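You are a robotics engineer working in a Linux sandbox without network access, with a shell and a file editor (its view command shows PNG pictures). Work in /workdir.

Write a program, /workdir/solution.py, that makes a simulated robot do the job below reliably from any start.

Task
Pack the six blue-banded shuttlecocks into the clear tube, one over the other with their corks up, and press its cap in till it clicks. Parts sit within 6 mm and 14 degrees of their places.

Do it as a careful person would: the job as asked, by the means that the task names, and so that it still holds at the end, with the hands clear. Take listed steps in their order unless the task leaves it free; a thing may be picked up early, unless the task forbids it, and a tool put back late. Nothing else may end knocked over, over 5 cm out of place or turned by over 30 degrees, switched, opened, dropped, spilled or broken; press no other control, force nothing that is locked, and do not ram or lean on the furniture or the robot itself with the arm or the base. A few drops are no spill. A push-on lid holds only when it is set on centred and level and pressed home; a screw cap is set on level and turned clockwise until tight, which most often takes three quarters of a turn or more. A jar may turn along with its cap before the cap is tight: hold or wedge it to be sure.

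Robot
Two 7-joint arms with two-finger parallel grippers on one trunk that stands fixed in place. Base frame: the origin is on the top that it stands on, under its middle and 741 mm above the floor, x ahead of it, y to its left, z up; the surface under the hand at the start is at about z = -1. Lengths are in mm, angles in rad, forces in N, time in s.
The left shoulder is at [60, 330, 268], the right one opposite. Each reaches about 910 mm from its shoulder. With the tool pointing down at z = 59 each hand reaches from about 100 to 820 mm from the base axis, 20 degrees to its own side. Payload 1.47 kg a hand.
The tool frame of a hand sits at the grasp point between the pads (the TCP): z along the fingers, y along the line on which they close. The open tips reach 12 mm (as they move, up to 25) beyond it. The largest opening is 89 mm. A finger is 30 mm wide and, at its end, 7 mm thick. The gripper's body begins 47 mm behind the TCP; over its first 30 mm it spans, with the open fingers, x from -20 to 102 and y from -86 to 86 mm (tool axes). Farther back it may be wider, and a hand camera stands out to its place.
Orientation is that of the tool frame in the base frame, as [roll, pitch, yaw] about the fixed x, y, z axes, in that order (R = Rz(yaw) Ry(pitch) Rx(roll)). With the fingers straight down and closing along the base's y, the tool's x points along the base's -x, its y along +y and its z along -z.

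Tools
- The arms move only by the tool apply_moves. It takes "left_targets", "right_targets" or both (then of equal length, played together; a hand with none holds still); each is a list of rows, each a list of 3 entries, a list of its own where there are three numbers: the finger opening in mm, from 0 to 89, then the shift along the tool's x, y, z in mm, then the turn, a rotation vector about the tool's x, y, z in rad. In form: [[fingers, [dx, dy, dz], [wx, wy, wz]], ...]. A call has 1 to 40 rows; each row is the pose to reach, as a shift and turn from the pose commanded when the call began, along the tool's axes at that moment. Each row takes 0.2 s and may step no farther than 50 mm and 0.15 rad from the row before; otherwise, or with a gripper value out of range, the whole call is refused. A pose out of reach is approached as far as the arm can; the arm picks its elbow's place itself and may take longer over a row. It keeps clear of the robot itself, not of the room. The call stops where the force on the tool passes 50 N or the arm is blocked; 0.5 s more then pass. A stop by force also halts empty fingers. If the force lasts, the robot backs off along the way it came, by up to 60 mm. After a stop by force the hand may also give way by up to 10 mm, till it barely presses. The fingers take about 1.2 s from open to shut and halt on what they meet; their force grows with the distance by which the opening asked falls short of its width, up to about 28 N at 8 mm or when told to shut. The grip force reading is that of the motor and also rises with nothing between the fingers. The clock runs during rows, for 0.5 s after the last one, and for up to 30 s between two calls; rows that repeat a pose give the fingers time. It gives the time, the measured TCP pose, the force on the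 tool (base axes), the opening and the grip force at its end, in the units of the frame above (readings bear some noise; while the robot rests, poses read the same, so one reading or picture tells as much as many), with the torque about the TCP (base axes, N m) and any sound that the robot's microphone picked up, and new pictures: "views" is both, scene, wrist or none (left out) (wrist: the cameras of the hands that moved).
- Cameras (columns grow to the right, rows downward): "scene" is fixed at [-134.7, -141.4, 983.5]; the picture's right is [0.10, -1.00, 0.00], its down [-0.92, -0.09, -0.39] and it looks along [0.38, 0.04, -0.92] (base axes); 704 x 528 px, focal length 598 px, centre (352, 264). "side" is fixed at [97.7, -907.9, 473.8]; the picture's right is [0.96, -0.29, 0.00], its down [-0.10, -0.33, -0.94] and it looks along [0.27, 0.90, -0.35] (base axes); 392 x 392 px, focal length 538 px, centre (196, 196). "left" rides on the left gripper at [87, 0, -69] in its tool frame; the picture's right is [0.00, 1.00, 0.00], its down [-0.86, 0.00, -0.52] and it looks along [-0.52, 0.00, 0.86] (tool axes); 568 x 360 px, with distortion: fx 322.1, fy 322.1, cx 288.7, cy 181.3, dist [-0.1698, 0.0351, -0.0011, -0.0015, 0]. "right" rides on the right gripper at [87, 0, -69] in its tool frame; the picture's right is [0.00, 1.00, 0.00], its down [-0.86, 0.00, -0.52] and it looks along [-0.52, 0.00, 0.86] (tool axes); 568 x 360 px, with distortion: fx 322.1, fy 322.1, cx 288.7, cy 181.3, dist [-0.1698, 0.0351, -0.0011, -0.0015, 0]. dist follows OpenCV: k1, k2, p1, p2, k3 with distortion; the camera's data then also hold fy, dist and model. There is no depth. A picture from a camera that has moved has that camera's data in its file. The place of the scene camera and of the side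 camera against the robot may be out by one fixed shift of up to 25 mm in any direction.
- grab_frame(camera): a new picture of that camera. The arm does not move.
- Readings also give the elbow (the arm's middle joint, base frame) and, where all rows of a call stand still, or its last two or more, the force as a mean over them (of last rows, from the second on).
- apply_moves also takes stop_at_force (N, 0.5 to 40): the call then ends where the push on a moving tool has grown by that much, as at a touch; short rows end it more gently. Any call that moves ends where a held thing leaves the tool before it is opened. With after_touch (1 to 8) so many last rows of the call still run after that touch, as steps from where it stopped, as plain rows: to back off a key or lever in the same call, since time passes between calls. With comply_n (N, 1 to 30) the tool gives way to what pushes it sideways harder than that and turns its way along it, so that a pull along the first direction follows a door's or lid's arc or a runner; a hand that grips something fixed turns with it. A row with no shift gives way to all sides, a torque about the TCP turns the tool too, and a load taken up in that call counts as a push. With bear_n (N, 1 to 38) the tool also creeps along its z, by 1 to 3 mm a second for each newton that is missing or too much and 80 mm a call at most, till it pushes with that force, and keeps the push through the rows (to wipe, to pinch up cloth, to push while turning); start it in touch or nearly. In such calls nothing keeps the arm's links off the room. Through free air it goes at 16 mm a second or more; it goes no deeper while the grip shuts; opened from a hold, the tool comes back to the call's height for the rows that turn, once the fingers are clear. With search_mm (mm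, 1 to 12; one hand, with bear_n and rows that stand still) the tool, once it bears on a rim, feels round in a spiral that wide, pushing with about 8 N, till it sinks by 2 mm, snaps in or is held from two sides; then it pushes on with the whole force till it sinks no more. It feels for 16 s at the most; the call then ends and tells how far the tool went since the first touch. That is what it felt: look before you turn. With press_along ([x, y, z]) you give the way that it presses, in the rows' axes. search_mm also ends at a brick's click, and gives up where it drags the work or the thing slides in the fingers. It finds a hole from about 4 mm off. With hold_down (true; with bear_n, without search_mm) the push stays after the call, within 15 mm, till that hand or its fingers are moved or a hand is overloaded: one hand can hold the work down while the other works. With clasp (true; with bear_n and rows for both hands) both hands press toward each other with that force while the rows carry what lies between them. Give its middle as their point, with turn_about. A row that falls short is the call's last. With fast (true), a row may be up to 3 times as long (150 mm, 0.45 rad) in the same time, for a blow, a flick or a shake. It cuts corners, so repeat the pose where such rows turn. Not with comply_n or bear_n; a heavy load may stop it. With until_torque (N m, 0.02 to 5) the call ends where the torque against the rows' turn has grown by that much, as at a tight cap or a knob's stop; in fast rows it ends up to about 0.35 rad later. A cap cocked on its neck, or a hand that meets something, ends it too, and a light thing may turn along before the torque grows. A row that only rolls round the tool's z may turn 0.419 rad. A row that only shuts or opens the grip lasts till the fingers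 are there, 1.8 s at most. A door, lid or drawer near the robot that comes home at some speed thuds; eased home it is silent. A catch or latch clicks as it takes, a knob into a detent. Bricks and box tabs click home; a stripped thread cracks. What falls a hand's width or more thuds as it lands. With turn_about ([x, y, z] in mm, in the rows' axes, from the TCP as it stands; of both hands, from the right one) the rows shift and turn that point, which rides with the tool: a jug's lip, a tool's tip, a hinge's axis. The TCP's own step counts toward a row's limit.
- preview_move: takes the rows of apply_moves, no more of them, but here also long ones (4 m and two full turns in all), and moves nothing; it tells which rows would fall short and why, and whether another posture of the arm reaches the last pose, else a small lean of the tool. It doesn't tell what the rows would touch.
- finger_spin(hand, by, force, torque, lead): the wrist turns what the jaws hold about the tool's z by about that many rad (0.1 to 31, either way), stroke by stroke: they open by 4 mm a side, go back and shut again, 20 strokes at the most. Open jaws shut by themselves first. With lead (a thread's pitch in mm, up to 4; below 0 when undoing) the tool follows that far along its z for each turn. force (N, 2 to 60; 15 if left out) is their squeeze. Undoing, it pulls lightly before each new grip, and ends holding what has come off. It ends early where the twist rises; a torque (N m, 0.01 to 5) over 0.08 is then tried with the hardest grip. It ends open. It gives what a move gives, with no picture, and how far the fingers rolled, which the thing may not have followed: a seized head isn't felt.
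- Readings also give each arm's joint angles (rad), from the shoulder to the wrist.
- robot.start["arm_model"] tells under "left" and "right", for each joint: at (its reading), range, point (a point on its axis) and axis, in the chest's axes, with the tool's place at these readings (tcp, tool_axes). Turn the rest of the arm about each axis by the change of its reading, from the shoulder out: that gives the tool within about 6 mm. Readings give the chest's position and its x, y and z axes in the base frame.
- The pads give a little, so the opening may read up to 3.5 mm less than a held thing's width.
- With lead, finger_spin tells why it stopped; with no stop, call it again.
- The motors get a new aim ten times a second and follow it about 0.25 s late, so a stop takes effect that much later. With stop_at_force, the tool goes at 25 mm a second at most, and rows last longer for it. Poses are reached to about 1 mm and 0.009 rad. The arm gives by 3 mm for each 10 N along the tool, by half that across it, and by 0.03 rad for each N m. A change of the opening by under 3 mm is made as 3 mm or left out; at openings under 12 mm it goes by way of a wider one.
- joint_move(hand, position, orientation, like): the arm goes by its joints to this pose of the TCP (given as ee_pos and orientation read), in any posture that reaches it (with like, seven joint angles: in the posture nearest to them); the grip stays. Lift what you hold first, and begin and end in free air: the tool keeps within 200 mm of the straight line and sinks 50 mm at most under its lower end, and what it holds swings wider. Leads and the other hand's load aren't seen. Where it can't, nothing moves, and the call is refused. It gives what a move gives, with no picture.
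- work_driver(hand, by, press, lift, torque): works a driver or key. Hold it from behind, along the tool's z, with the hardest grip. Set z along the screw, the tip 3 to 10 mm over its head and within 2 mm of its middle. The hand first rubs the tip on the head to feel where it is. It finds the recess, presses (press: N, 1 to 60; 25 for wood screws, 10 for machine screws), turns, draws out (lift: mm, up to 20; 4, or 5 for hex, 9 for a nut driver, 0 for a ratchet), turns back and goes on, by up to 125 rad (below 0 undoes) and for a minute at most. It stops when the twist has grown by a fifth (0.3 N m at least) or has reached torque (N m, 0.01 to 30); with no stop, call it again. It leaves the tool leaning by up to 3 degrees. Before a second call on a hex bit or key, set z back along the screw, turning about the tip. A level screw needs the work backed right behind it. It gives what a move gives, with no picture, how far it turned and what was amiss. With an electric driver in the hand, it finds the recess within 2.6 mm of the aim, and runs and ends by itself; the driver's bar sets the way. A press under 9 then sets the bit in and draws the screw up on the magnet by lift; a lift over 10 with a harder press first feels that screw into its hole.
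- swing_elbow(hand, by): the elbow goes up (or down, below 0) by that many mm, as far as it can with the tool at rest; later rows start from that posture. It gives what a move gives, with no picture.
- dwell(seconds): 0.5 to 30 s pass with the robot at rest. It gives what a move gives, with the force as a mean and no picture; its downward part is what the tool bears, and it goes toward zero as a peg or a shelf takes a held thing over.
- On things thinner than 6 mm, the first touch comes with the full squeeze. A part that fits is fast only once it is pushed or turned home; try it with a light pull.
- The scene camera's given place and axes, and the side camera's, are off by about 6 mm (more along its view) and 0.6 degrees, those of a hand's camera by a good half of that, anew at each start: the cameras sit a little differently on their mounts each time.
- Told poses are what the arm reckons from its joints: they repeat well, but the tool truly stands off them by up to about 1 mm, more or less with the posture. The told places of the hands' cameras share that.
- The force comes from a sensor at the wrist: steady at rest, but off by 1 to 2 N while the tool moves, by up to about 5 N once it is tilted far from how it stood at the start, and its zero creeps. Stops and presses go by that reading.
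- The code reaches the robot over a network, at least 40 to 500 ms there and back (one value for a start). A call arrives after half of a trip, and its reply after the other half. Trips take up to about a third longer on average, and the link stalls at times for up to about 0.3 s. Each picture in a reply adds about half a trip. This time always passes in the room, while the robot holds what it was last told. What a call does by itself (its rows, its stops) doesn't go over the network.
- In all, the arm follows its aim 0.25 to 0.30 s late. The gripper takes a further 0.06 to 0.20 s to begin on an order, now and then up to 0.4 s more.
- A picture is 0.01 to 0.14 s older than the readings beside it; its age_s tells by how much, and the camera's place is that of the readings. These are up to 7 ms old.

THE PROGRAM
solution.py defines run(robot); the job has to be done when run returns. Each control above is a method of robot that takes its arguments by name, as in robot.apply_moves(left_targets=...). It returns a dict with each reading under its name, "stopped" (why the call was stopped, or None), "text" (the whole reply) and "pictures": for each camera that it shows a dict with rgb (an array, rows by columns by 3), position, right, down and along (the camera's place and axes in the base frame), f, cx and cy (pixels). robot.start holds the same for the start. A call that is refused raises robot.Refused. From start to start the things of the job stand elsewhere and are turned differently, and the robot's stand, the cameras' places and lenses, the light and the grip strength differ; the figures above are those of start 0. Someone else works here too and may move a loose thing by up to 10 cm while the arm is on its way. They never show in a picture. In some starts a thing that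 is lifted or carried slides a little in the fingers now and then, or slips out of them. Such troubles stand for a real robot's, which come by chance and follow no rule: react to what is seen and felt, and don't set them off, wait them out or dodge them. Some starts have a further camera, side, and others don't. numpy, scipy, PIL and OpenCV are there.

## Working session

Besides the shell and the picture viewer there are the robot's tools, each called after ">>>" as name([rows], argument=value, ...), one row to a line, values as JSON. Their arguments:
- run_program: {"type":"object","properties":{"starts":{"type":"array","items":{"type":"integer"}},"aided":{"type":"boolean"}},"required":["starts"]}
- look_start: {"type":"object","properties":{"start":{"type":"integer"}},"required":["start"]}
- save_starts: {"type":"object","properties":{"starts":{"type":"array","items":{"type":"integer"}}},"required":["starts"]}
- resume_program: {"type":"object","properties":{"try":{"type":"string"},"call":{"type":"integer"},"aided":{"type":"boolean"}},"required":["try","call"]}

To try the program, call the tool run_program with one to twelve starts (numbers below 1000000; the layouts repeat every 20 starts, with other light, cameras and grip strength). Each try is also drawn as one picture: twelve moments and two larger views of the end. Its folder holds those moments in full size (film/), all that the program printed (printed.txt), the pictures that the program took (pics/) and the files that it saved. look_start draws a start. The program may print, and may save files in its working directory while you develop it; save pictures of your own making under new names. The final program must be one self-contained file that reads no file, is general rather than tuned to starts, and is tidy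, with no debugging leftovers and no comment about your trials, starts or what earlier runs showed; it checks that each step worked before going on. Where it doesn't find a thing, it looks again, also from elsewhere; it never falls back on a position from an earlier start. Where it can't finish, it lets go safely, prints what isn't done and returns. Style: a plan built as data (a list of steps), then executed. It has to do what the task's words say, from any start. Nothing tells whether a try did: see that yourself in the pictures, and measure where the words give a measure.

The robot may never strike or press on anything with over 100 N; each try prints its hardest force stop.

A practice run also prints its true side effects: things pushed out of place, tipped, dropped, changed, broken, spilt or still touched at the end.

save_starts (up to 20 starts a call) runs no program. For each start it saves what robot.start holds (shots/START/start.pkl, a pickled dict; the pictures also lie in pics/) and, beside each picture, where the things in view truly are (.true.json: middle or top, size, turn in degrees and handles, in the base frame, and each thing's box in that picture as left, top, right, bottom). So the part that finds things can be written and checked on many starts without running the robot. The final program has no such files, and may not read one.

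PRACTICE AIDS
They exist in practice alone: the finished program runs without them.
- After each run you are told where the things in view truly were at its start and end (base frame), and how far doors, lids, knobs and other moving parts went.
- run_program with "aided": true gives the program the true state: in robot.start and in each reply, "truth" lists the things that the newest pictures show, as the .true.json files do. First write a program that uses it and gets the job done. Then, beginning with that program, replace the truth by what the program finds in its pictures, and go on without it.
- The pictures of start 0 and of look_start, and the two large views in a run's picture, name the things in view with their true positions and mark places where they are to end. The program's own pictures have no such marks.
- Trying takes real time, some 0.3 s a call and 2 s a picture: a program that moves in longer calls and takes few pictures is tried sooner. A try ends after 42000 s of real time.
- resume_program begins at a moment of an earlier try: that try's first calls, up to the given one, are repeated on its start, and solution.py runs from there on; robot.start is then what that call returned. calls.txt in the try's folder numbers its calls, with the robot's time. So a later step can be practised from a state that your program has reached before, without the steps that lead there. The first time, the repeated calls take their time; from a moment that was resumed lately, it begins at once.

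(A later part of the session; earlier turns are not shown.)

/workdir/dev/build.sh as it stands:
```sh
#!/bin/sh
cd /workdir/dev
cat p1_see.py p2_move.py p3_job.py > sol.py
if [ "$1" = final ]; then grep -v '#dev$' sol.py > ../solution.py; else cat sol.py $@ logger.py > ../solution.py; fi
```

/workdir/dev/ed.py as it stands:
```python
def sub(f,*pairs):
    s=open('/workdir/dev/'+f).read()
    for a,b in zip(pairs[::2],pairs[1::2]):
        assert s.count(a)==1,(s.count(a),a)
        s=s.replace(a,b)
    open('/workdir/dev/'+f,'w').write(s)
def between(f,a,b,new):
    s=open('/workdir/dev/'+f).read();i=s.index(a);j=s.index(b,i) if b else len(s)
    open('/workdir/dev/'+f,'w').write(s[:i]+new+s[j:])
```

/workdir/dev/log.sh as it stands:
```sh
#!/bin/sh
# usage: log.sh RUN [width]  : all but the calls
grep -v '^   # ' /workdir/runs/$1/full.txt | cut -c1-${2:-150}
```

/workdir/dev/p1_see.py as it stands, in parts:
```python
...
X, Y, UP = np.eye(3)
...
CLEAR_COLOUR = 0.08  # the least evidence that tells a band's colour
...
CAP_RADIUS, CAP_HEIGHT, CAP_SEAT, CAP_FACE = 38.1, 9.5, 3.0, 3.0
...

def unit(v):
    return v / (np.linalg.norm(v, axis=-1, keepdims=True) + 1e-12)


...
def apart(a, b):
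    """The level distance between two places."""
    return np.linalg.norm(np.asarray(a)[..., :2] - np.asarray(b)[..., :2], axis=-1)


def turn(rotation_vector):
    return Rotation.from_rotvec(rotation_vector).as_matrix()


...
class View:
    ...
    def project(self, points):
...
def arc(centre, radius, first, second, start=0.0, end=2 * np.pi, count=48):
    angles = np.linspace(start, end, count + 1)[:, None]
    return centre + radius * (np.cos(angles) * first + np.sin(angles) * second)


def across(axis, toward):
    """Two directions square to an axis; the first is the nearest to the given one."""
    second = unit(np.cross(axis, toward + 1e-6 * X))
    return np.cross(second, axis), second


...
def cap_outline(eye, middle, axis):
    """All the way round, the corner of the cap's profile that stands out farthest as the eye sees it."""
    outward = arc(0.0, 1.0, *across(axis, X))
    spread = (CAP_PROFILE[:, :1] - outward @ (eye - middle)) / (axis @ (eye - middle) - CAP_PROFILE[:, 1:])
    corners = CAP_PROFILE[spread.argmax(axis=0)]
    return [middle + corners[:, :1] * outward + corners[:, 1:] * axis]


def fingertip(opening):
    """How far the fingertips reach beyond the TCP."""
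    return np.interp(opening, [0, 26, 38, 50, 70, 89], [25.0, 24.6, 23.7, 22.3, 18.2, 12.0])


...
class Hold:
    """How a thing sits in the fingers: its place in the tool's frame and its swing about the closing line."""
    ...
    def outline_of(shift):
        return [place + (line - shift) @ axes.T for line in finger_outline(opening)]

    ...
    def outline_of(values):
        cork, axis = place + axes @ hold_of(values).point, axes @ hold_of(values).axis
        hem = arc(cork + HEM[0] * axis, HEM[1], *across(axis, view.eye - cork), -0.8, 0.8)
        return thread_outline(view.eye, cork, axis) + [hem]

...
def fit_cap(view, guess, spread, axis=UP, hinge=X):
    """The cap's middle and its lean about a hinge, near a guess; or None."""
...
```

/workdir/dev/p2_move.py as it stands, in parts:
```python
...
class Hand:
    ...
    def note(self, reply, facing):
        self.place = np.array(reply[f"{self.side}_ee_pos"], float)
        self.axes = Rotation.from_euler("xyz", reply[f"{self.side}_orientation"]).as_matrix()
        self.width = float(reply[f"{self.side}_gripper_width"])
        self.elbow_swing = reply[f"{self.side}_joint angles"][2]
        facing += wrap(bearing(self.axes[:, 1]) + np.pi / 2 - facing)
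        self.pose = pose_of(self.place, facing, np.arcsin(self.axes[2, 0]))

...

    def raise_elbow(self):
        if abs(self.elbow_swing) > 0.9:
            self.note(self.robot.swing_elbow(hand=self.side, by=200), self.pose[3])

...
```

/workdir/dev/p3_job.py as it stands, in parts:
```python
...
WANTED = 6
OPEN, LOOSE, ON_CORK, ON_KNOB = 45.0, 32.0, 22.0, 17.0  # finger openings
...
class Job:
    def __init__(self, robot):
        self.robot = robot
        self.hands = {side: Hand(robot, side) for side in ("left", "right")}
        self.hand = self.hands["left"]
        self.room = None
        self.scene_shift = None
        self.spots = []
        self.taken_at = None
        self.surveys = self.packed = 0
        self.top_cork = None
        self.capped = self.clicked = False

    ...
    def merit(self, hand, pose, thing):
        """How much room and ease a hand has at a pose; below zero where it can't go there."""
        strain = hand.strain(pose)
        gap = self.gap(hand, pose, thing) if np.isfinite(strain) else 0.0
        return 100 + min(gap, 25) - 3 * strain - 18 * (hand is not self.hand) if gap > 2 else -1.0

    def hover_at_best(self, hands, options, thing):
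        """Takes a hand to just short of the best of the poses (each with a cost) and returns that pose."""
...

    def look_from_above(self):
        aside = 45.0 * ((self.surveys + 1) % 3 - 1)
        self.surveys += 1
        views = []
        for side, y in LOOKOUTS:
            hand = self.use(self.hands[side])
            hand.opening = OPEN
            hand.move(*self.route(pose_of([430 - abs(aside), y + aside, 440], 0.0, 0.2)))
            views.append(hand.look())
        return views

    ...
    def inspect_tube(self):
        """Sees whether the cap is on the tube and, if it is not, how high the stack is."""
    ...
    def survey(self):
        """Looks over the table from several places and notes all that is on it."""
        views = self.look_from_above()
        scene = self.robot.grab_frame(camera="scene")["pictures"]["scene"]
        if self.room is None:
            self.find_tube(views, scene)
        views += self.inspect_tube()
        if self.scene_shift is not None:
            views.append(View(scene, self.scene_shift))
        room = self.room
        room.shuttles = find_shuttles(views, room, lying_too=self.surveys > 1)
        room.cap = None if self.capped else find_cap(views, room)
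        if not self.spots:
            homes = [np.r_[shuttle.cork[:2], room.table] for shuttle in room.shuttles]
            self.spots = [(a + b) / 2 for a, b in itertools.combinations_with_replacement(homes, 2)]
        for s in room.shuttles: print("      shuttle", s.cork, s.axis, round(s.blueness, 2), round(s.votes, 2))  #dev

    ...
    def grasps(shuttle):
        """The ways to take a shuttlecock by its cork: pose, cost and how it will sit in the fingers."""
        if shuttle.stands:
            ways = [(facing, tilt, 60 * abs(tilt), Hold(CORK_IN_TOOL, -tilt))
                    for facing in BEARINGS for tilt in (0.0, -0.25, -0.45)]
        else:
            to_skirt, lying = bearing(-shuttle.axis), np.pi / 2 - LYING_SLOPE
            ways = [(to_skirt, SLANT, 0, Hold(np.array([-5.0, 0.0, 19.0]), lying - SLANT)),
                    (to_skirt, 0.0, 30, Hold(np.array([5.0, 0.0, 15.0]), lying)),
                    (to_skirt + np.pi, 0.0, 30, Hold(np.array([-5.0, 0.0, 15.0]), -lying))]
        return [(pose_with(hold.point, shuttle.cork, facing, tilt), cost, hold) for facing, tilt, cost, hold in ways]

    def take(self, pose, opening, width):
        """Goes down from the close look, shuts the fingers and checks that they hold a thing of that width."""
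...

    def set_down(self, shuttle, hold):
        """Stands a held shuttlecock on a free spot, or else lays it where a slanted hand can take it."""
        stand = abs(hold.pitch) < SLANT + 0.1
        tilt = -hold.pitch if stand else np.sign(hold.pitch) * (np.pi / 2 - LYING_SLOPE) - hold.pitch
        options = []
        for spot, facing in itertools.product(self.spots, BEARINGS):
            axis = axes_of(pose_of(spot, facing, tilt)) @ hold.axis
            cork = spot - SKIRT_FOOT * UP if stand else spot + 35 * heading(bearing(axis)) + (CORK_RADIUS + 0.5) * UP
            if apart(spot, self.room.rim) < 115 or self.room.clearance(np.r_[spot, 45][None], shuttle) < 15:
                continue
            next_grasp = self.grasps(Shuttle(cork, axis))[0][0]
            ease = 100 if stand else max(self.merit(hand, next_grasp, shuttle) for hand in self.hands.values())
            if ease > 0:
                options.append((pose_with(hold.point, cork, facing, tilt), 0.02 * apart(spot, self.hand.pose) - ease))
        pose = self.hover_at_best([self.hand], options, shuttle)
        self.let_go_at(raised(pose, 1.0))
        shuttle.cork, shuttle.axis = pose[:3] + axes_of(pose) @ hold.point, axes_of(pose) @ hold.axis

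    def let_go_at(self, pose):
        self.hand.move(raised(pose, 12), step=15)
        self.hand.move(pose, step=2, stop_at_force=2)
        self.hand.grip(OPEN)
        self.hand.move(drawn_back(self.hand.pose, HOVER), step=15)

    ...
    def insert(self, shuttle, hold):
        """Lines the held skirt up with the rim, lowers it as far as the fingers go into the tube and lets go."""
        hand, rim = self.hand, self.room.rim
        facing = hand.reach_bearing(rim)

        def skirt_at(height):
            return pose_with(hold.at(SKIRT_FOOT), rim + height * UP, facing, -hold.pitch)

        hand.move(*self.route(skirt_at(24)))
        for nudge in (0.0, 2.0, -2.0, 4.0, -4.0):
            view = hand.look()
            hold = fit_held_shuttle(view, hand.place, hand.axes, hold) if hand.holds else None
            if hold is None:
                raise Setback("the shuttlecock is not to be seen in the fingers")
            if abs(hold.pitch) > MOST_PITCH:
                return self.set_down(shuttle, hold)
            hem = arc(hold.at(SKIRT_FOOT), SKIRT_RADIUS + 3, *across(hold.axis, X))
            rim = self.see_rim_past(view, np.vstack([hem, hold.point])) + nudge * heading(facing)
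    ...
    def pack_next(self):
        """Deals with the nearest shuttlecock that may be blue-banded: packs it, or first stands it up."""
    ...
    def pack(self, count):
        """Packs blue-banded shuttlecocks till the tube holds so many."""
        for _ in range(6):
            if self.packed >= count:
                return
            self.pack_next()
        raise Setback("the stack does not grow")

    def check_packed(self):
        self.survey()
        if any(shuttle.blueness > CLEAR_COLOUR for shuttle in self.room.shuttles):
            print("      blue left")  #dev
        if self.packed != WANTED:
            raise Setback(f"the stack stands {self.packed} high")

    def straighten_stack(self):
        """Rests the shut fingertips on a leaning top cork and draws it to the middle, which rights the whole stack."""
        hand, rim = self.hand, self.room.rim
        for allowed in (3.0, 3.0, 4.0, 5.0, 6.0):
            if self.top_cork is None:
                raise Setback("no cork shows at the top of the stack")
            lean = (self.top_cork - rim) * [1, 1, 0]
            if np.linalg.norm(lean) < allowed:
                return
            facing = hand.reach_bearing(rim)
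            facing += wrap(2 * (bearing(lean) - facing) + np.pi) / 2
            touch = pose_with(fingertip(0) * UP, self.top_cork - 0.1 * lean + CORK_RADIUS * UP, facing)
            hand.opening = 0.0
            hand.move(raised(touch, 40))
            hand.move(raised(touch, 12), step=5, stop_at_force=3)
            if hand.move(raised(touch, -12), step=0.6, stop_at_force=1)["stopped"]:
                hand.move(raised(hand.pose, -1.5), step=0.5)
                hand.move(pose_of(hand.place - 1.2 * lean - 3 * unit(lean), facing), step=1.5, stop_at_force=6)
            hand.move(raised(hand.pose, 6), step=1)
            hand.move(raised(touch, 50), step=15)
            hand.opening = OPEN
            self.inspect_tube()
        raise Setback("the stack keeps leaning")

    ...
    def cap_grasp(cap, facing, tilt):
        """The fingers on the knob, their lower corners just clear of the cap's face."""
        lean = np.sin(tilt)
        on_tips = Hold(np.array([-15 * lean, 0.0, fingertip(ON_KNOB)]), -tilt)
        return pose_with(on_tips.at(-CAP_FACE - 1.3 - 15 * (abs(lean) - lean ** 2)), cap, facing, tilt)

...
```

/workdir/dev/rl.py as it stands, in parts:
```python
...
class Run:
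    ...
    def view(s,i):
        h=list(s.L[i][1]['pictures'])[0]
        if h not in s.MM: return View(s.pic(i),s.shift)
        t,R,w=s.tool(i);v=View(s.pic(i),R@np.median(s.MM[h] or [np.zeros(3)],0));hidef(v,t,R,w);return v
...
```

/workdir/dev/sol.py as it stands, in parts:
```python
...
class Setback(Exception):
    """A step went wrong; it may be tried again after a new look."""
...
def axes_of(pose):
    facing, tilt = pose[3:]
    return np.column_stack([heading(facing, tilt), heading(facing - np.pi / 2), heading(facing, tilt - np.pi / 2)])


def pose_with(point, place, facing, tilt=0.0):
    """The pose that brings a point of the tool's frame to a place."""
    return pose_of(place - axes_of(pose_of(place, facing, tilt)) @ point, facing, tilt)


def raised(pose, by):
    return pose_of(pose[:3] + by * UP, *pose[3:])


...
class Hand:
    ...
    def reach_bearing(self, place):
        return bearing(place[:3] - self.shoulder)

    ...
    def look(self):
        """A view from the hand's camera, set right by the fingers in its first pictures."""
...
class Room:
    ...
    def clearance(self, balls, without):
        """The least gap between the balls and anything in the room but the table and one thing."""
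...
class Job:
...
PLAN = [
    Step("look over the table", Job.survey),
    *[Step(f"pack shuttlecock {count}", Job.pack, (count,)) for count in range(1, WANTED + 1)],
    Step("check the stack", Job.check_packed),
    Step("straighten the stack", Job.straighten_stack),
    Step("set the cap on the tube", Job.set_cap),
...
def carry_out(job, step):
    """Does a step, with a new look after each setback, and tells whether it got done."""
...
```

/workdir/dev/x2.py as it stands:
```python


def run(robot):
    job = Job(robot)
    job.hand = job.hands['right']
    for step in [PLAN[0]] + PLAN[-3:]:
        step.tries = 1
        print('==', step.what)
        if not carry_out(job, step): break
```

View /workdir/tmp/a.png

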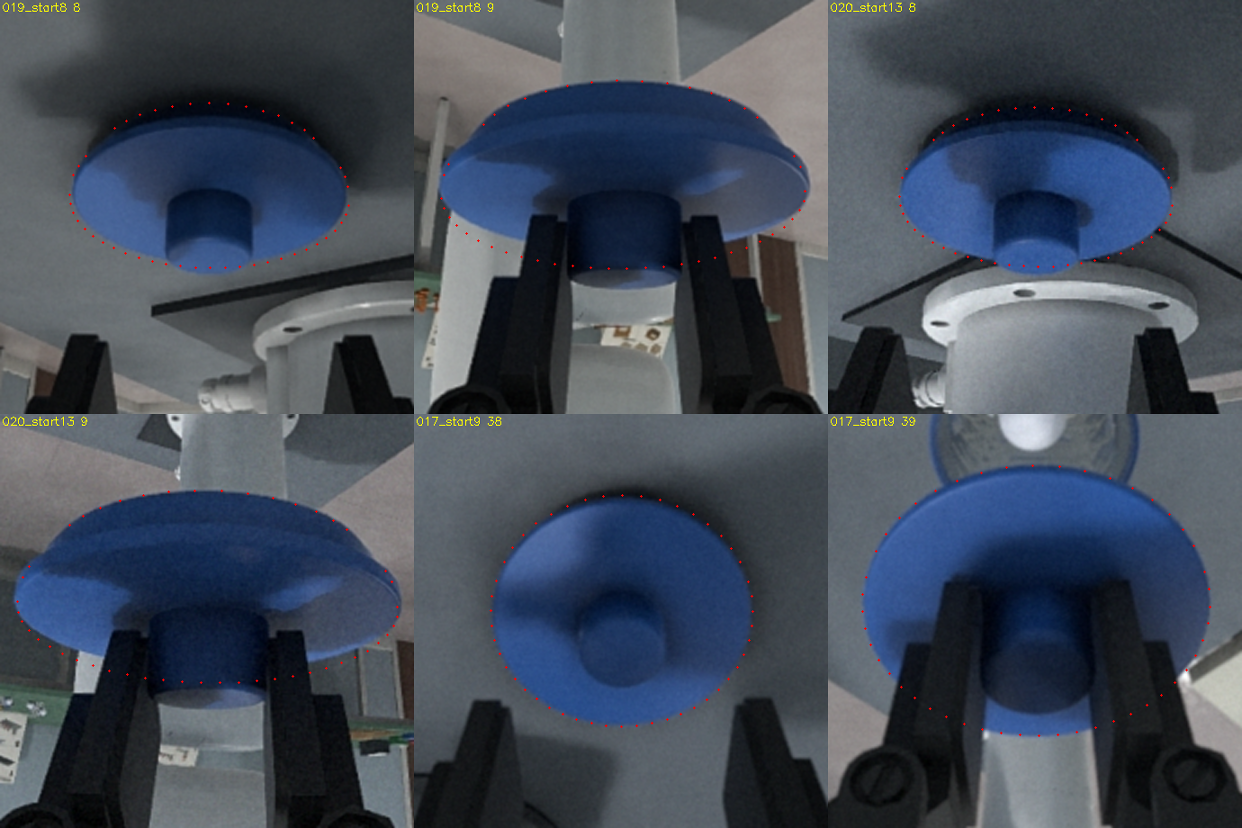

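```bash
cd /workdir/dev; grep -n "CAP_PROFILE\|cap_outline" p1_see.py; sed -n '/^def fit_cap/,/^def find_cap/p' p1_see.py; sed -n '/# The cap/,/def press_cap/p' p3_job.py | head -30
```

```text
36:CAP_PROFILE = np.array([(33.5, -10.5), (37.7, -1.8), (37.7, 0.2)])  # radius and height
252:def cap_outline(eye, middle, axis):
255:    spread = (CAP_PROFILE[:, :1] - outward @ (eye - middle)) / (axis @ (eye - middle) - CAP_PROFILE[:, 1:])
256:    corners = CAP_PROFILE[spread.argmax(axis=0)]
459:        return cap_outline(view.eye, values[:3], turn(values[3] * hinge) @ axis)
def fit_cap(view, guess, spread, axis=UP, hinge=X):
    """The cap's middle and its lean about a hinge, near a guess; or None."""
    def outline_of(values):
        return cap_outline(view.eye, values[:3], turn(values[3] * hinge) @ axis)

    moves = level_moves(15, 3)
    shifts = view.shifts(guess, moves)
    score = view.support(view.blue, outline_of(np.r_[guess, 0]), 1 + 3 * view.scale(guess), 0.5, shifts)
    found, share = view.fit(view.blue, outline_of, np.r_[guess + moves[score.argmax()], 0], spread, (12, 4, 2), 0.05)
    pixels = view.project(arc(found[:3], 27, *across(axis, X)))
    face = view.read(view.blue, pixels[view.shows(pixels)])
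    print("      cap", found[:3], found[:3] - guess, round(found[3] * 57.3, 1), round(share, 2), len(face) and round(float(np.median(face)), 2))  #dev
    return found if share > 0.6 and np.sum(face > 0.3) > 0.6 * len(face) else None


def find_cap(views, room):
    # The cap

    @staticmethod
    def cap_grasp(cap, facing, tilt):
        """The fingers on the knob, their lower corners just clear of the cap's face."""
        lean = np.sin(tilt)
        on_tips = Hold(np.array([-15 * lean, 0.0, fingertip(ON_KNOB)]), -tilt)
        return pose_with(on_tips.at(-CAP_FACE - 1.3 - 15 * (abs(lean) - lean ** 2)), cap, facing, tilt)

    def set_cap(self):
        """Takes the cap by its knob and sets it on the tube, centred and level."""
        if self.capped:
            return
        cap, rim = self.room.cap, self.room.rim
        if cap is None:
            raise Setback("the cap is not to be seen")
        options = [(self.cap_grasp(cap, facing, tilt), 70 * abs(tilt)) for facing in BEARINGS for tilt in (0, -0.2, -0.4, -0.6, -0.75)]
        facing, tilt = self.hover_at_best(self.hands.values(), options, cap)[3:]
        hand = self.hand
        cap = fit_cap(hand.look(), cap, (5, 5, 0, 0))
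        if cap is None:
            raise Setback("the cap is not where it was")
        self.take(self.cap_grasp(cap[:3], facing, tilt), ON_KNOB, 23.6)
        hold, facing = Hold((cap[:3] - hand.place) @ hand.axes, -tilt), hand.reach_bearing(rim)

        def cap_at(height):
            return pose_with(hold.point, rim + (CAP_SEAT + height) * UP, facing, -hold.pitch)

        print("      expect", hold.point)  #dev
        hand.move(*self.route(cap_at(90)))
```

```bash
cd /workdir/dev; python - <<'P'
from ed import *
between('p1_see.py','def cap_outline','def fingertip','')
between('p1_see.py','CAP_PROFILE = ','\n\ndef unit','')
sub('p1_see.py','''    def outline_of(values):
        return cap_outline(view.eye, values[:3], turn(values[3] * hinge) @ axis)
''','''    def outline_of(values, radius=CAP_RADIUS):
        return [arc(values[:3], radius, *across(turn(values[3] * hinge) @ axis, hinge))]
''','view.project(arc(found[:3], 27, *across(axis, X)))','view.project(outline_of(found, 27)[0])',
'return found if share > 0.6 and np.sum(face','return found if share > 0.5 and np.sum(face')
between('p3_job.py','    def set_cap(self):','        def cap_at','''    def take_cap(self):
        """Takes the cap by its knob and returns how it is held."""
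        cap = self.room.cap
        if cap is None:
            raise Setback("the cap is not to be seen")
        options = [(self.cap_grasp(cap, facing, tilt), 40 * np.sqrt(abs(tilt)))
                   for facing in BEARINGS for tilt in (0.0, 0.3, -0.3, -0.6, -0.75)]
        facing, tilt = self.hover_at_best(self.hands.values(), options, cap)[3:]
        seen = fit_cap(self.hand.look(), cap, (5, 5, 0, 0))
        if seen is None:
            raise Setback("the cap is not where it was")
        self.take(self.cap_grasp(seen[:3], facing, tilt), ON_KNOB, 23.6)
        return Hold((seen[:3] - self.hand.place) @ self.hand.axes, -tilt)

    def bring_cap_out(self, hold):
        """Puts the held cap on a free spot where an upright hand has room to take it."""
        hand, room = self.hand, self.room
        options = []
        for spot in self.free_spots(room.cap) + CAP_HEIGHT * UP:
            ease = self.merit(hand, self.cap_grasp(spot, hand.reach_bearing(spot), 0.0), room.cap)
            options += [(pose_with(hold.point, spot, facing, -hold.pitch), -ease) for facing in BEARINGS]
        pose = self.hover_at_best([hand], options, room.cap)
        self.let_go_at(raised(pose, -2.0))
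        room.cap = pose[:3] + axes_of(pose) @ hold.point

    def set_cap(self):
        """Sets the cap on the tube, centred and level; one that had to be taken at a slant is first taken anew."""
        if self.capped:
            return
        hold = self.take_cap()
        if hold.pitch:
            self.bring_cap_out(hold)
            hold = self.take_cap()
        hand, rim = self.hand, self.room.rim
        facing = hand.reach_bearing(rim)

''')
sub('p3_job.py','''        for spot, facing in itertools.product(self.spots, BEARINGS):''','''        for spot, facing in itertools.product(self.free_spots(shuttle), BEARINGS):''',
'''            if apart(spot, self.room.rim) < 115 or self.room.clearance(np.r_[spot, 45][None], shuttle) < 15:
                continue
''','',
'''    def set_down(self, shuttle, hold):''','''    def free_spots(self, thing):
        """Where a held thing can be put down: bare places among those at which the shuttlecocks stood."""
        return self.spots[[apart(spot, self.room.rim) > 115 and self.room.clearance(np.r_[spot, 45][None], thing) > 15
                           for spot in self.spots]]

    def set_down(self, shuttle, hold):''',
'''        if not self.spots:
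''','''        if self.spots is None and room.shuttles:
''','self.spots = [(a + b) / 2 for a, b in itertools.combinations_with_replacement(homes, 2)]','self.spots = np.mean(list(itertools.combinations_with_replacement(homes, 2)), axis=1)',
'self.spots = []','self.spots = None','[:40]','[:80]','(0.0, 2.0, -2.0, 4.0, -4.0)','(0.0, -2.0, 2.0, -4.0, 4.0)',
'for tilt in (0.0, -0.25, -0.45)]','for tilt in (0.0, -0.25, -0.45, -0.7)]')
between('p3_job.py','    def check_packed','    def straighten','''    def check_packed(self):
        """Looks over the table again, since a loose stack of five can stand as high as one of six."""
        self.survey()
        if any(shuttle.stands and shuttle.blueness > CLEAR_COLOUR for shuttle in self.room.shuttles):
            print("      blue left")  #dev
            self.packed = WANTED - 1
            self.pack_next()
            self.inspect_tube()
        self.pack(WANTED)
        if self.packed > WANTED:
            raise Setback("the stack stands too high")

''')
P
sed -n 30,42p p1_see.py; ./build.sh x2.py; python -c "import sol"
```

```text
CLEAR_COLOUR = 0.08  # the least evidence that tells a band's colour
# The tube, measured from the middle of its blue rim.
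RIM_RADIUS, TUBE_HEIGHT = 35.65, 234.0
FIRST_CORK, STACK_PITCH = -149.0, 25.0
# The cap, measured from the middle of its edge: over the table, over the rim, and up to its face.
CAP_RADIUS, CAP_HEIGHT, CAP_SEAT, CAP_FACE = 38.1, 9.5, 3.0, 3.0


def unit(v):
    return v / (np.linalg.norm(v, axis=-1, keepdims=True) + 1e-12)


def heading(angle, slope=0.0):
```

>>> resume_program(try="017_start8", call=162)

```text
start 8: the program ran to its end; ended at 323 s after 22 calls; force stops 0; side effects: club cap is still touched; picture: runs/021_start8/film.png
truly, at the start (base frame, mm): 
truly, at the end (base frame, mm): 
set the cap on the tube: no hand has room to get there
```

```bash
cd /workdir/dev; ./log.sh 021_start8 | tail -9; grep -m8 "      shuttle" ../runs/017_start8/full.txt;  grep -m8 "      shuttle" ../runs/017_start13/full.txt
```

```text
      cap [ 310.5 -199.4  222.8] [-0.3  0.8 -9.2] 0.0 1.0 -0.06
      top [  0.   0. -26.] 0.95
      cap votes [([52.0, -184.0], 1.2), ([440.0, -490.0], 0.5)]
      shuttle [340. -80.  67.] [0. 0. 1.] -0.14 1.51
      shuttle [ 190. -412.   67.] [0. 0. 1.] -0.22 1.03
== set the cap on the tube
      chose right [  55.5 -178.    37.7] [1.05, -0.6] 93 of 26 gap 37 roll 0.2
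      cap [  50.8 -181.7    4.5] [-1.2  2.3  0. ] 0.0 0.73 0.59
set the cap on the tube: no hand has room to get there
      shuttle [ 294.  -312.    65.8] [0. 0. 1.] 0.4 2.4
      shuttle [ 312.  -470.    65.8] [0. 0. 1.] 0.59 2.35
      shuttle [ 164.  -150.    65.8] [0. 0. 1.] 0.45 2.13
      shuttle [338.  -78.   65.8] [0. 0. 1.] -0.13 1.64
      shuttle [240.    4.   65.8] [0. 0. 1.] 0.48 1.53
      shuttle [390.    2.   65.8] [0. 0. 1.] 0.26 1.49
      shuttle [ 170.  -314.    65.8] [0. 0. 1.] 0.31 1.39
      shuttle [ 190.  -412.    65.8] [0. 0. 1.] -0.21 1.07
      shuttle [ 376.  -294.    67.4] [0. 0. 1.] 0.45 2.64
      shuttle [ 374.  -414.    67.4] [0. 0. 1.] 0.53 1.86
      shuttle [ 254.  -396.    67.4] [0. 0. 1.] -0.37 1.76
      shuttle [364.  -52.   67.4] [0. 0. 1.] -0.33 1.66
      shuttle [ 226.  -266.    67.4] [0. 0. 1.] 0.23 1.41
      shuttle [172.   30.   67.4] [0. 0. 1.] 0.62 1.38
      shuttle [ 170.  -126.    67.4] [0. 0. 1.] 0.42 1.26
      shuttle [376.   88.   67.4] [0. 0. 1.] 0.15 1.05
```

```bash
cd /workdir/dev; cat > x2.py <<'P'


def run(robot):
    job = Job(robot)
    job.hand = job.hands['right']
    H = [(294,-312),(312,-470),(164,-150),(338,-78),(240,4),(390,2),(170,-314),(190,-412)] if robot.start['time'] < 290 else [(376,-294),(374,-414),(254,-396),(364,-52),(226,-266),(172,30),(170,-126),(376,88)]
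    for step in [PLAN[0]] + PLAN[-3:]:
        step.tries = 1
        print('==', step.what)
        if not carry_out(job, step): break
        job.spots = np.mean(list(itertools.combinations_with_replacement([(*h, job.room.table) for h in H], 2)), axis=1)
P
./build.sh x2.py
```

```text
(no output)
```

>>> resume_program(try="017_start8", call=162)

```text
start 8: the program ran to its end; ended at 353 s after 37 calls; force stops 0; side effects: none; picture: runs/022_start8/film.png
truly, at the start (base frame, mm): 
truly, at the end (base frame, mm): 
set the cap on the tube: the fingers did not shut on it as they should
```

>>> resume_program(try="017_start13", call=149)

```text
start 13: the program ran to its end; ended at 428 s after 57 calls; force stops 0; side effects: none; picture: runs/023_start13/film.png
truly, at the start (base frame, mm): 
truly, at the end (base frame, mm): blue-banded shuttlecock middle [350.0, -174.0, 101.0], turned -62.0 degrees; blue-banded shuttlecock middle [353.0, -176.0, 176.0], turned -92.0 degrees; blue-banded shuttlecock middle [353.0, -176.0, 151.0], turned 36.0 degrees; blue-banded shuttlecock middle [349.0, -174.0, 76.0], turned 117.0 degrees; blue-banded shuttlecock middle [351.0, -175.0, 126.0], turned -62.0 degrees; blue tube cap middle [350.0, -174.0, 238.0], turned 70.0 degrees; bare shuttlecock head middle [352.0, 376.0, 50.0], turned -92.0 degrees; green-banded shuttlecock middle [255.0, -395.0, 39.0], turned 143.0 degrees; leaflet middle [591.0, 367.0, 130.0], turned -92.0 degrees
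```

```bash
cd /workdir/dev; sed -n '/== set the cap/,$p' ../runs/022_start8/full.txt | cut -c1-170 | head -40;  sed -n '/== set the cap/,$p' ../runs/023_start13/full.txt | grep -v preview| cut -c1-170 | head -28
```

```text
== set the cap on the tube
      chose right [  55.5 -178.    37.7] [1.05, -0.6] 93 of 26 gap 37 roll 0.2
   # 17 316.6 take_cap/hover_at_best r [70.1, -153.3, 79.1] f1.05 t-0.60 F [-0.4, 0.0, 0.4] w 44.4 q [ 0.3 -0.4  1.1  2.7  0.5  1.3 -0.1] 
   # 18 pic 8 set_cap/take_cap ['right']
      cap [  50.6 -182.     4.5] [-1.4  2.   0. ] 0.0 0.75 0.59
   # 19 318.3 take_cap/take r [57.9, -169.9, 47.4] f1.05 t-0.60 F [-0.1, 0.1, 0.8] w 44.4 q [ 0.3 -0.4  1.2  2.8  0.5  1.2 -0.1] 
   # 20 320.5 take_cap/take r [53.3, -175.9, 37.9] f1.05 t-0.60 F [-0.1, 0.1, 0.5] w 44.4 q [ 0.3 -0.3  1.2  2.8  0.5  1.1 -0.1] 
   # 21 322.6 take/grip r [53.5, -175.5, 37.9] f1.05 t-0.60 F [0.0, 0.3, 0.5] w 23.1 q [ 0.3 -0.3  1.2  2.8  0.5  1.1 -0.1] 
   # 22 preview right hand would fall short: row 14, 15 (row 14: the arm is stretched; short by 0.0 mm and 0.07 rad; another posture of the arm reaches the last pose)
      chose right [ 318.6 -472.9   37.9] [5.76, -0.6] 250 of 87 gap 30 roll 0.0
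   # 24 328.4 bring_cap_out/hover_at_best r [278.4, -195.9, 340.9] f0.26 t-0.00 F [-0.2, 0.7, -0.2] w 23.1 q [ 0.  -0.8  0.3  2.3  0.2  1.6  0. ] 
   # 25 333.7 bring_cap_out/hover_at_best r [343.3, -486.0, 77.9] f-0.52 t-0.60 F [-1.4, 0.4, -0.3] w 23.1 q [-0.4  0.2 -0.1  2.2  0.   1.3 -0. ] 
   # 26 335.1 bring_cap_out/let_go_at r [319.2, -472.3, 48.9] f-0.53 t-0.60 F [-1.2, 0.3, -0.4] w 23.1 q [-0.4  0.2 -0.1  2.3  0.   1.2 -0. ] 
   # 27 337.3 bring_cap_out/let_go_at r [319.3, -473.4, 37.8] f-0.52 t-0.60 F [-1.4, 0.0, 0.2] w 23.1 q [-0.4  0.3 -0.1  2.3  0.   1.2 -0. ] ['TOUCH']
   # 28 338.9 let_go_at/grip r [319.3, -473.4, 37.8] f-0.52 t-0.60 F [-1.1, 0.1, -0.4] w 45.2 q [-0.4  0.3 -0.1  2.3  0.   1.2 -0. ] 
   # 29 340.4 bring_cap_out/let_go_at r [343.7, -486.8, 78.8] f-0.52 t-0.60 F [-1.1, 0.2, -0.2] w 45.2 q [-0.4  0.3 -0.1  2.2  0.   1.3 -0. ] 
      chose right [ 312.  -470.    33.5] [5.76, 0.0] 125 of 74 gap 31 roll 0.0
   # 31 346.0 take_cap/hover_at_best r [312.0, -470.9, 83.5] f-0.52 t0.00 F [-0.5, 0.8, 0.3] w 45.2 q [-0.4 -0.4 -0.2  2.9 -0.1  0.6  0.1] 
   # 32 pic 9 set_cap/take_cap ['right']
      cap [ 313.9 -470.5    4.5] [ 1.9 -0.5  0. ] 0.0 1.0 0.73
   # 33 347.6 take_cap/take r [313.9, -470.4, 45.8] f-0.52 t0.00 F [-0.2, 0.5, 0.4] w 45.2 q [-0.4 -0.2 -0.2  2.9 -0.1  0.5  0.1] 
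   # 34 349.8 take_cap/take r [314.2, -470.3, 33.1] f-0.52 t0.00 F [-0.2, 0.8, 0.1] w 45.2 q [-0.3 -0.1 -0.2  2.9 -0.1  0.4  0.1] 
   # 35 351.4 take/grip r [314.1, -470.4, 33.1] f-0.52 t0.00 F [-0.2, 0.6, 0.1] w 17.2 q [-0.3 -0.1 -0.2  2.9 -0.1  0.4  0.1] 
   # 36 352.9 take/grip r [314.1, -470.4, 33.0] f-0.52 t0.00 F [-0.1, 0.6, 0.1] w 45.2 q [-0.3 -0.1 -0.2  2.9 -0.1  0.4  0.1] 
set the cap on the tube: the fingers did not shut on it as they should
== set the cap on the tube
      chose right [ 140.9 -235.1   39.9] [0.79, -0.6] 91 of 36 gap 22 roll 0.0
   # 17 345.2 take_cap/hover_at_best r [160.9, -215.5, 81.2] f0.79 t-0.60 F [0.6, -0.4, 0.5] w 44.8 q [ 0.2 -0.3  0.7  2.8  0.2  1.2 -0.2] 
   # 18 pic 8 set_cap/take_cap ['right']
      cap [ 133.  -245.1    6.7] [-3.  -5.1  0. ] 0.0 0.83 0.72
   # 19 347.5 take_cap/take r [142.5, -235.2, 49.8] f0.78 t-0.60 F [0.7, -0.1, 0.3] w 44.8 q [ 0.2 -0.3  0.7  2.9  0.2  1.1 -0.2] 
   # 20 349.9 take_cap/take r [137.9, -240.7, 39.4] f0.79 t-0.60 F [0.6, -0.3, 0.5] w 44.8 q [ 0.2 -0.3  0.7  2.9  0.2  1.1 -0.1] 
   # 21 352.2 take/grip r [138.0, -240.6, 39.4] f0.79 t-0.60 F [0.7, -0.3, 0.7] w 23.6 q [ 0.2 -0.3  0.7  2.9  0.2  1.1 -0.1] 
      chose right [ 380.3 -416.2   39.4] [6.02, -0.6] 250 of 166 gap 74 roll 0.0
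   # 23 358.6 bring_cap_out/hover_at_best r [333.8, -262.9, 343.9] f0.22 t0.00 F [-0.1, -0.3, 0.2] w 23.6 q [-0.1 -0.7  0.2  2.3  0.1  1.5 -0.1] 
   # 24 364.2 bring_cap_out/hover_at_best r [408.5, -424.5, 81.1] f-0.26 t-0.60 F [0.1, 0.1, 0.4] w 23.6 q [-0.3  0.3  0.   2.1 -0.   1.3  0. ] 
   # 25 365.9 bring_cap_out/let_go_at r [380.6, -415.6, 49.8] f-0.26 t-0.60 F [0.5, -0.1, 0.2] w 23.6 q [-0.3  0.3  0.   2.2 -0.   1.2  0. ] 
   # 26 368.2 bring_cap_out/let_go_at r [380.1, -416.3, 39.4] f-0.26 t-0.60 F [0.9, -0.1, 0.8] w 23.6 q [-0.3  0.4  0.   2.2 -0.   1.2  0. ] ['TOUCH']
   # 27 370.1 let_go_at/grip r [380.1, -416.3, 39.4] f-0.26 t-0.60 F [0.8, -0.2, 0.5] w 45.2 q [-0.3  0.4  0.   2.2 -0.   1.2  0. ] 
   # 28 371.9 bring_cap_out/let_go_at r [407.2, -423.8, 81.1] f-0.26 t-0.60 F [0.5, -0.2, 0.6] w 45.2 q [-0.3  0.3  0.   2.1 -0.   1.3  0. ] 
      chose right [ 374.  -414.    35.7] [6.02, 0.0] 125 of 87 gap 67 roll 0.0
   # 30 377.9 take_cap/hover_at_best r [374.3, -413.4, 85.5] f-0.26 t-0.00 F [0.2, 0.0, 0.6] w 45.2 q [-0.3 -0.2 -0.   2.7 -0.   0.6  0. ] 
   # 31 pic 9 set_cap/take_cap ['right']
      cap [ 375.  -415.1    6.7] [ 1.  -1.1  0. ] 0.0 1.0 0.74
   # 32 380.1 take_cap/take r [375.1, -415.4, 47.4] f-0.26 t0.01 F [0.2, 0.0, 0.5] w 45.2 q [-0.3 -0.1 -0.   2.8  0.   0.5 -0. ] 
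   # 33 382.3 take_cap/take r [375.7, -415.3, 35.9] f-0.26 t-0.00 F [0.2, -0.1, 0.7] w 45.2 q [-0.3 -0.  -0.   2.8 -0.   0.4  0. ] 
   # 34 384.7 take/grip r [374.8, -414.9, 35.9] f-0.26 t-0.00 F [0.3, -0.1, 0.6] w 23.6 q [-0.3 -0.  -0.   2.8 -0.   0.4  0. ] 
      expect [ 0.3  0.  29.2]
   # 35 389.3 carry_out/set_cap r [349.5, -175.1, 353.2] f0.50 t0.00 F [0.2, 0.0, 0.5] w 23.6 q [ 0.1 -0.5  0.3  2.1  0.2  1.5 -0.2] 
   # 36 pic 10 carry_out/set_cap ['right']
      cap [ 348.7 -175.6  321.8] [-1.  -0.7 -2.1] -1.2 1.0 0.65
      held cap Hold(point=array([-1. ,  0.2, 31.4]), pitch=np.float64(-0.021133184364600755))
      rim off [ 0.1 -0.   0. ]
```

```bash
cd /workdir; ls runs/022_start8/film runs/022_start8/pics | grep png | tr '\n' ' '; python - <<'P'
import cv2,numpy as np,glob
F=sorted(glob.glob('runs/022_start8/film/*.png'))
P=sorted(glob.glob('runs/022_start8/pics/*.png'))
ims=[cv2.resize(cv2.imread(f),(560,420)) for f in F[-4:-2]+P[-2:]]
cv2.imwrite('tmp/a.png',np.vstack([np.hstack(ims[:2]),np.hstack(ims[2:])]))
P
```

```text
00_283s.png 01_302s.png 02_302s.png 03_302s.png 04_318s.png 05_318s.png 06_335s.png 07_335s.png 08_353s.png 09_353s.png 10_353s.png 11_353s.png 195_right.png 198_left.png 201_right.png 204_right.png 205_scene.png 207_right.png 209_right.png 211_right.png 214_right.png 230_right.png 236_scene.png 
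```

View /workdir/tmp/a.png

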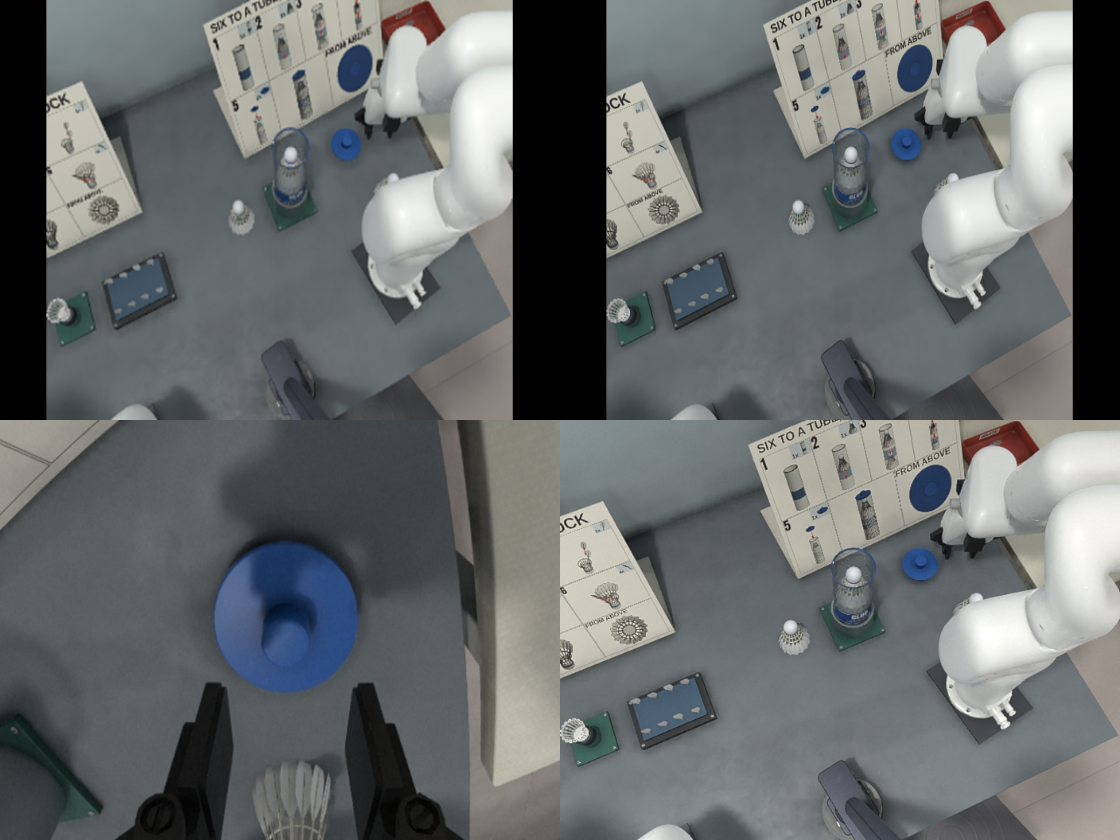

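```bash
cd /workdir/dev; python - <<'P'
from ed import *
sub('p3_job.py','''            options += [(pose_with(hold.point, spot, facing, -hold.pitch), -ease) for facing in BEARINGS]
''','''            cost = 0.05 * apart(spot, room.cap) - ease
            options += [(pose_with(hold.point, spot, facing, -hold.pitch), cost) for facing in BEARINGS]
''')
between('p2_move.py','    def raise_elbow','    def look','')
sub('p2_move.py','''        self.elbow_swing = reply[f"{self.side}_joint angles"][2]
''','')
P
./build.sh; python -c "import sol"
```

```text
(no output)
```

>>> run_program(starts=[14,15,16,17,18,19,28,33])

```text
start 14: the program ran to its end; ended at 453 s after 211 calls; force stops 0; side effects: none; picture: runs/024_start14/film.png
truly, at the start (base frame, mm): 
truly, at the end (base frame, mm): blue-banded shuttlecock middle [367.0, -49.0, 72.0], turned -112.0 degrees; blue-banded shuttlecock middle [368.0, -53.0, 147.0], turned -56.0 degrees; blue-banded shuttlecock middle [368.0, -53.0, 172.0], turned 19.0 degrees; blue-banded shuttlecock middle [366.0, -50.0, 97.0], turned 140.0 degrees; blue-banded shuttlecock middle [367.0, -48.0, 47.0], turned -88.0 degrees; blue-banded shuttlecock middle [367.0, -51.0, 122.0], turned -85.0 degrees; blue tube cap middle [366.0, -50.0, 234.0], turned 139.0 degrees; bare shuttlecock head middle [367.0, 501.0, 46.0], turned -92.0 degrees; flight feather middle [322.0, 395.0, 30.0], turned -2.0 degrees; flight feather middle [383.0, 393.0, 30.0], turned -2.0 degrees; flight feather middle [321.0, 363.0, 30.0], turned -2.0 degrees; flight feather middle [381.0, 361.0, 30.0], turned -2.0 degrees; flight feather middle [321.0, 332.0, 30.0], turned -2.0 degrees; flight feather middle [381.0, 329.0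, 30.0], turned -2.0 degrees; leaflet middle [605.0, 492.0, 126.0], turned -92.0 degrees; flight feather middle [319.0, 299.0, 30.0], turned -2.0 degrees
Done: the shuttlecocks are packed and the cap has clicked home.

start 15: the program ran to its end; ended at 382 s after 213 calls; force stops 0; side effects: none; picture: runs/024_start15/film.png
truly, at the start (base frame, mm): 
truly, at the end (base frame, mm): blue-banded shuttlecock middle [289.0, -77.0, 75.0], turned -54.0 degrees; blue-banded shuttlecock middle [290.0, -75.0, 100.0], turned -80.0 degrees; blue-banded shuttlecock middle [293.0, -75.0, 150.0], turned 37.0 degrees; blue-banded shuttlecock middle [294.0, -75.0, 175.0], turned 42.0 degrees; blue-banded shuttlecock middle [289.0, -78.0, 50.0], turned -172.0 degrees; blue-banded shuttlecock middle [291.0, -75.0, 125.0], turned -80.0 degrees; blue tube cap middle [290.0, -76.0, 236.0], turned 54.0 degrees; bare shuttlecock head middle [334.0, 472.0, 49.0], turned -97.0 degrees; flight feather middle [342.0, 364.0, 32.0], turned -7.0 degrees; flight feather middle [281.0, 370.0, 32.0], turned -7.0 degrees; leaflet middle [571.0, 444.0, 128.0], turned -97.0 degrees; spoilt feather middle [428.0, -551.0, 12.0], turned -97.0 degrees; flight feather middle [337.0, 333.0, 32.0], turned -7.0 degrees; flight feather middle [277.0, 338.0, 32.0], turned -7.0 degrees; spoilt feather middle [452.0, -558.0, 12.0], turned -94.0 degrees; waste tray middle [459.0, -570.0, 23.0], turned -97.0 degrees
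press the cap in: stopped in row 2 (right hand): the held thing left the tool; the commanded pose is now the measured one
Done: the shuttlecocks are packed and the cap has clicked home.

start 16: the program ran to its end; ended at 310 s after 177 calls; force stops 0; side effects: none; picture: runs/024_start16/film.png
truly, at the start (base frame, mm): 
truly, at the end (base frame, mm): blue-banded shuttlecock middle [355.0, -34.0, 76.0], turned -97.0 degrees; blue-banded shuttlecock middle [355.0, -34.0, 176.0], turned -84.0 degrees; blue-banded shuttlecock middle [355.0, -33.0, 151.0], turned 51.0 degrees; blue-banded shuttlecock middle [354.0, -33.0, 101.0], turned 128.0 degrees; blue-banded shuttlecock middle [355.0, -34.0, 51.0], turned -109.0 degrees; blue-banded shuttlecock middle [354.0, -33.0, 126.0], turned -110.0 degrees; blue tube cap middle [355.0, -33.0, 237.0], turned -132.0 degrees; leaflet middle [487.0, 543.0, 129.0], turned -81.0 degrees; bare shuttlecock head middle [251.0, 507.0, 50.0], turned -81.0 degrees; flight feather middle [288.0, 405.0, 33.0], turned 9.0 degrees; flight feather middle [291.0, 373.0, 33.0], turned 9.0 degrees; flight feather middle [227.0, 395.0, 33.0], turned 9.0 degrees; flight feather middle [297.0, 342.0, 33.0], turned 9.0 degrees; flight feather middle [232.0, 363.0, 33.0], turned 9.0 degrees; flight feather middle [238.0, 333.0, 33.0], turned 9.0 degrees; flight feather middle [301.0, 310.0, 33.0], turned 9.0 degrees
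Done: the shuttlecocks are packed and the cap has clicked home.

start 17: the program ran to its end; ended at 372 s after 191 calls; force stops 0; side effects: none; picture: runs/024_start17/film.png
truly, at the start (base frame, mm): 
truly, at the end (base frame, mm): blue-banded shuttlecock middle [297.0, -137.0, 120.0], turned -77.0 degrees; blue-banded shuttlecock middle [299.0, -138.0, 95.0], turned -46.0 degrees; blue-banded shuttlecock middle [298.0, -137.0, 170.0], turned 29.0 degrees; blue-banded shuttlecock middle [299.0, -138.0, 70.0], turned 163.0 degrees; blue-banded shuttlecock middle [298.0, -137.0, 45.0], turned -77.0 degrees; blue-banded shuttlecock middle [298.0, -137.0, 145.0], turned -82.0 degrees; blue tube cap middle [298.0, -138.0, 231.0], turned 179.0 degrees; bare shuttlecock head middle [300.0, 413.0, 44.0], turned -92.0 degrees; leaflet middle [538.0, 403.0, 123.0], turned -92.0 degrees; green-banded shuttlecock middle [205.0, -359.0, 33.0], turned 143.0 degrees; flight feather middle [316.0, 305.0, 27.0], turned -2.0 degrees; spoilt feather middle [474.0, -600.0, 7.0], turned -92.0 degrees; flight feather middle [255.0, 307.0, 27.0], turned -2.0 degrees
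Done: the shuttlecocks are packed and the cap has clicked home.

start 18: the program ran to its end; ended at 221 s after 120 calls; force stops 0; side effects: none; picture: runs/024_start18/film.png
truly, at the start (base frame, mm): 
truly, at the end (base frame, mm): 
pack shuttlecock 4: a pose is out of reach
pack shuttlecock 4: a pose is out of reach
pack shuttlecock 4: a pose is out of reach
pack shuttlecock 4: a pose is out of reach
pack shuttlecock 4: a pose is out of reach
Not done: pack shuttlecock 4; pack shuttlecock 5; pack shuttlecock 6; check the stack; straighten the stack; set the cap on the tu

start 19: the program ran to its end; ended at 409 s after 212 calls; force stops 0; side effects: none; picture: runs/024_start19/film.png
truly, at the start (base frame, mm): 
truly, at the end (base frame, mm): blue-banded shuttlecock middle [323.0, -184.0, 98.0], turned -114.0 degrees; blue-banded shuttlecock middle [322.0, -181.0, 148.0], turned -91.0 degrees; blue-banded shuttlecock middle [322.0, -182.0, 173.0], turned 53.0 degrees; blue-banded shuttlecock middle [323.0, -185.0, 73.0], turned 109.0 degrees; blue-banded shuttlecock middle [323.0, -185.0, 48.0], turned -77.0 degrees; blue-banded shuttlecock middle [322.0, -182.0, 123.0], turned -55.0 degrees; blue tube cap middle [323.0, -183.0, 234.0], turned 64.0 degrees; bare shuttlecock head middle [396.0, 362.0, 47.0], turned -100.0 degrees; green-banded shuttlecock middle [201.0, -391.0, 36.0], turned 135.0 degrees; spoilt feather middle [437.0, -664.0, 10.0], turned -100.0 degrees
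Done: the shuttlecocks are packed and the cap has clicked home.

start 28: the program ran to its end; ended at 421 s after 211 calls; force stops 0; side effects: none; picture: runs/024_start28/film.png
truly, at the start (base frame, mm): 
truly, at the end (base frame, mm): blue-banded shuttlecock middle [312.0, -200.0, 72.0], turned -122.0 degrees; blue-banded shuttlecock middle [312.0, -199.0, 122.0], turned -71.0 degrees; blue-banded shuttlecock middle [312.0, -200.0, 147.0], turned 57.0 degrees; blue-banded shuttlecock middle [312.0, -198.0, 97.0], turned 88.0 degrees; blue-banded shuttlecock middle [311.0, -200.0, 47.0], turned -114.0 degrees; blue-banded shuttlecock middle [312.0, -200.0, 172.0], turned -107.0 degrees; blue tube cap middle [311.0, -199.0, 233.0], turned 90.0 degrees; leaflet middle [513.0, -369.0, 125.0], turned -99.0 degrees; bare shuttlecock head middle [372.0, 348.0, 46.0], turned -98.0 degrees; green-banded shuttlecock middle [194.0, -409.0, 35.0], turned 137.0 degrees
set the cap on the tube: the cap is not where it was
Done: the shuttlecocks are packed and the cap has clicked home.

start 33: the program ran to its end; ended at 390 s after 191 calls; force stops 0; side effects: none; picture: runs/024_start33/film.png
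truly, at the start (base frame, mm): 
truly, at the end (base frame, mm): blue-banded shuttlecock middle [348.0, -174.0, 99.0], turned -64.0 degrees; blue-banded shuttlecock middle [349.0, -173.0, 174.0], turned -92.0 degrees; blue-banded shuttlecock middle [350.0, -174.0, 149.0], turned 32.0 degrees; blue-banded shuttlecock middle [348.0, -174.0, 74.0], turned 118.0 degrees; blue-banded shuttlecock middle [348.0, -174.0, 49.0], turned -99.0 degrees; blue-banded shuttlecock middle [348.0, -174.0, 124.0], turned -61.0 degrees; blue tube cap middle [350.0, -174.0, 235.0], turned 69.0 degrees; bare shuttlecock head middle [352.0, 376.0, 48.0], turned -92.0 degrees; green-banded shuttlecock middle [255.0, -395.0, 37.0], turned 143.0 degrees; leaflet middle [591.0, 367.0, 127.0], turned -92.0 degrees
Done: the shuttlecocks are packed and the cap has clicked home.
```

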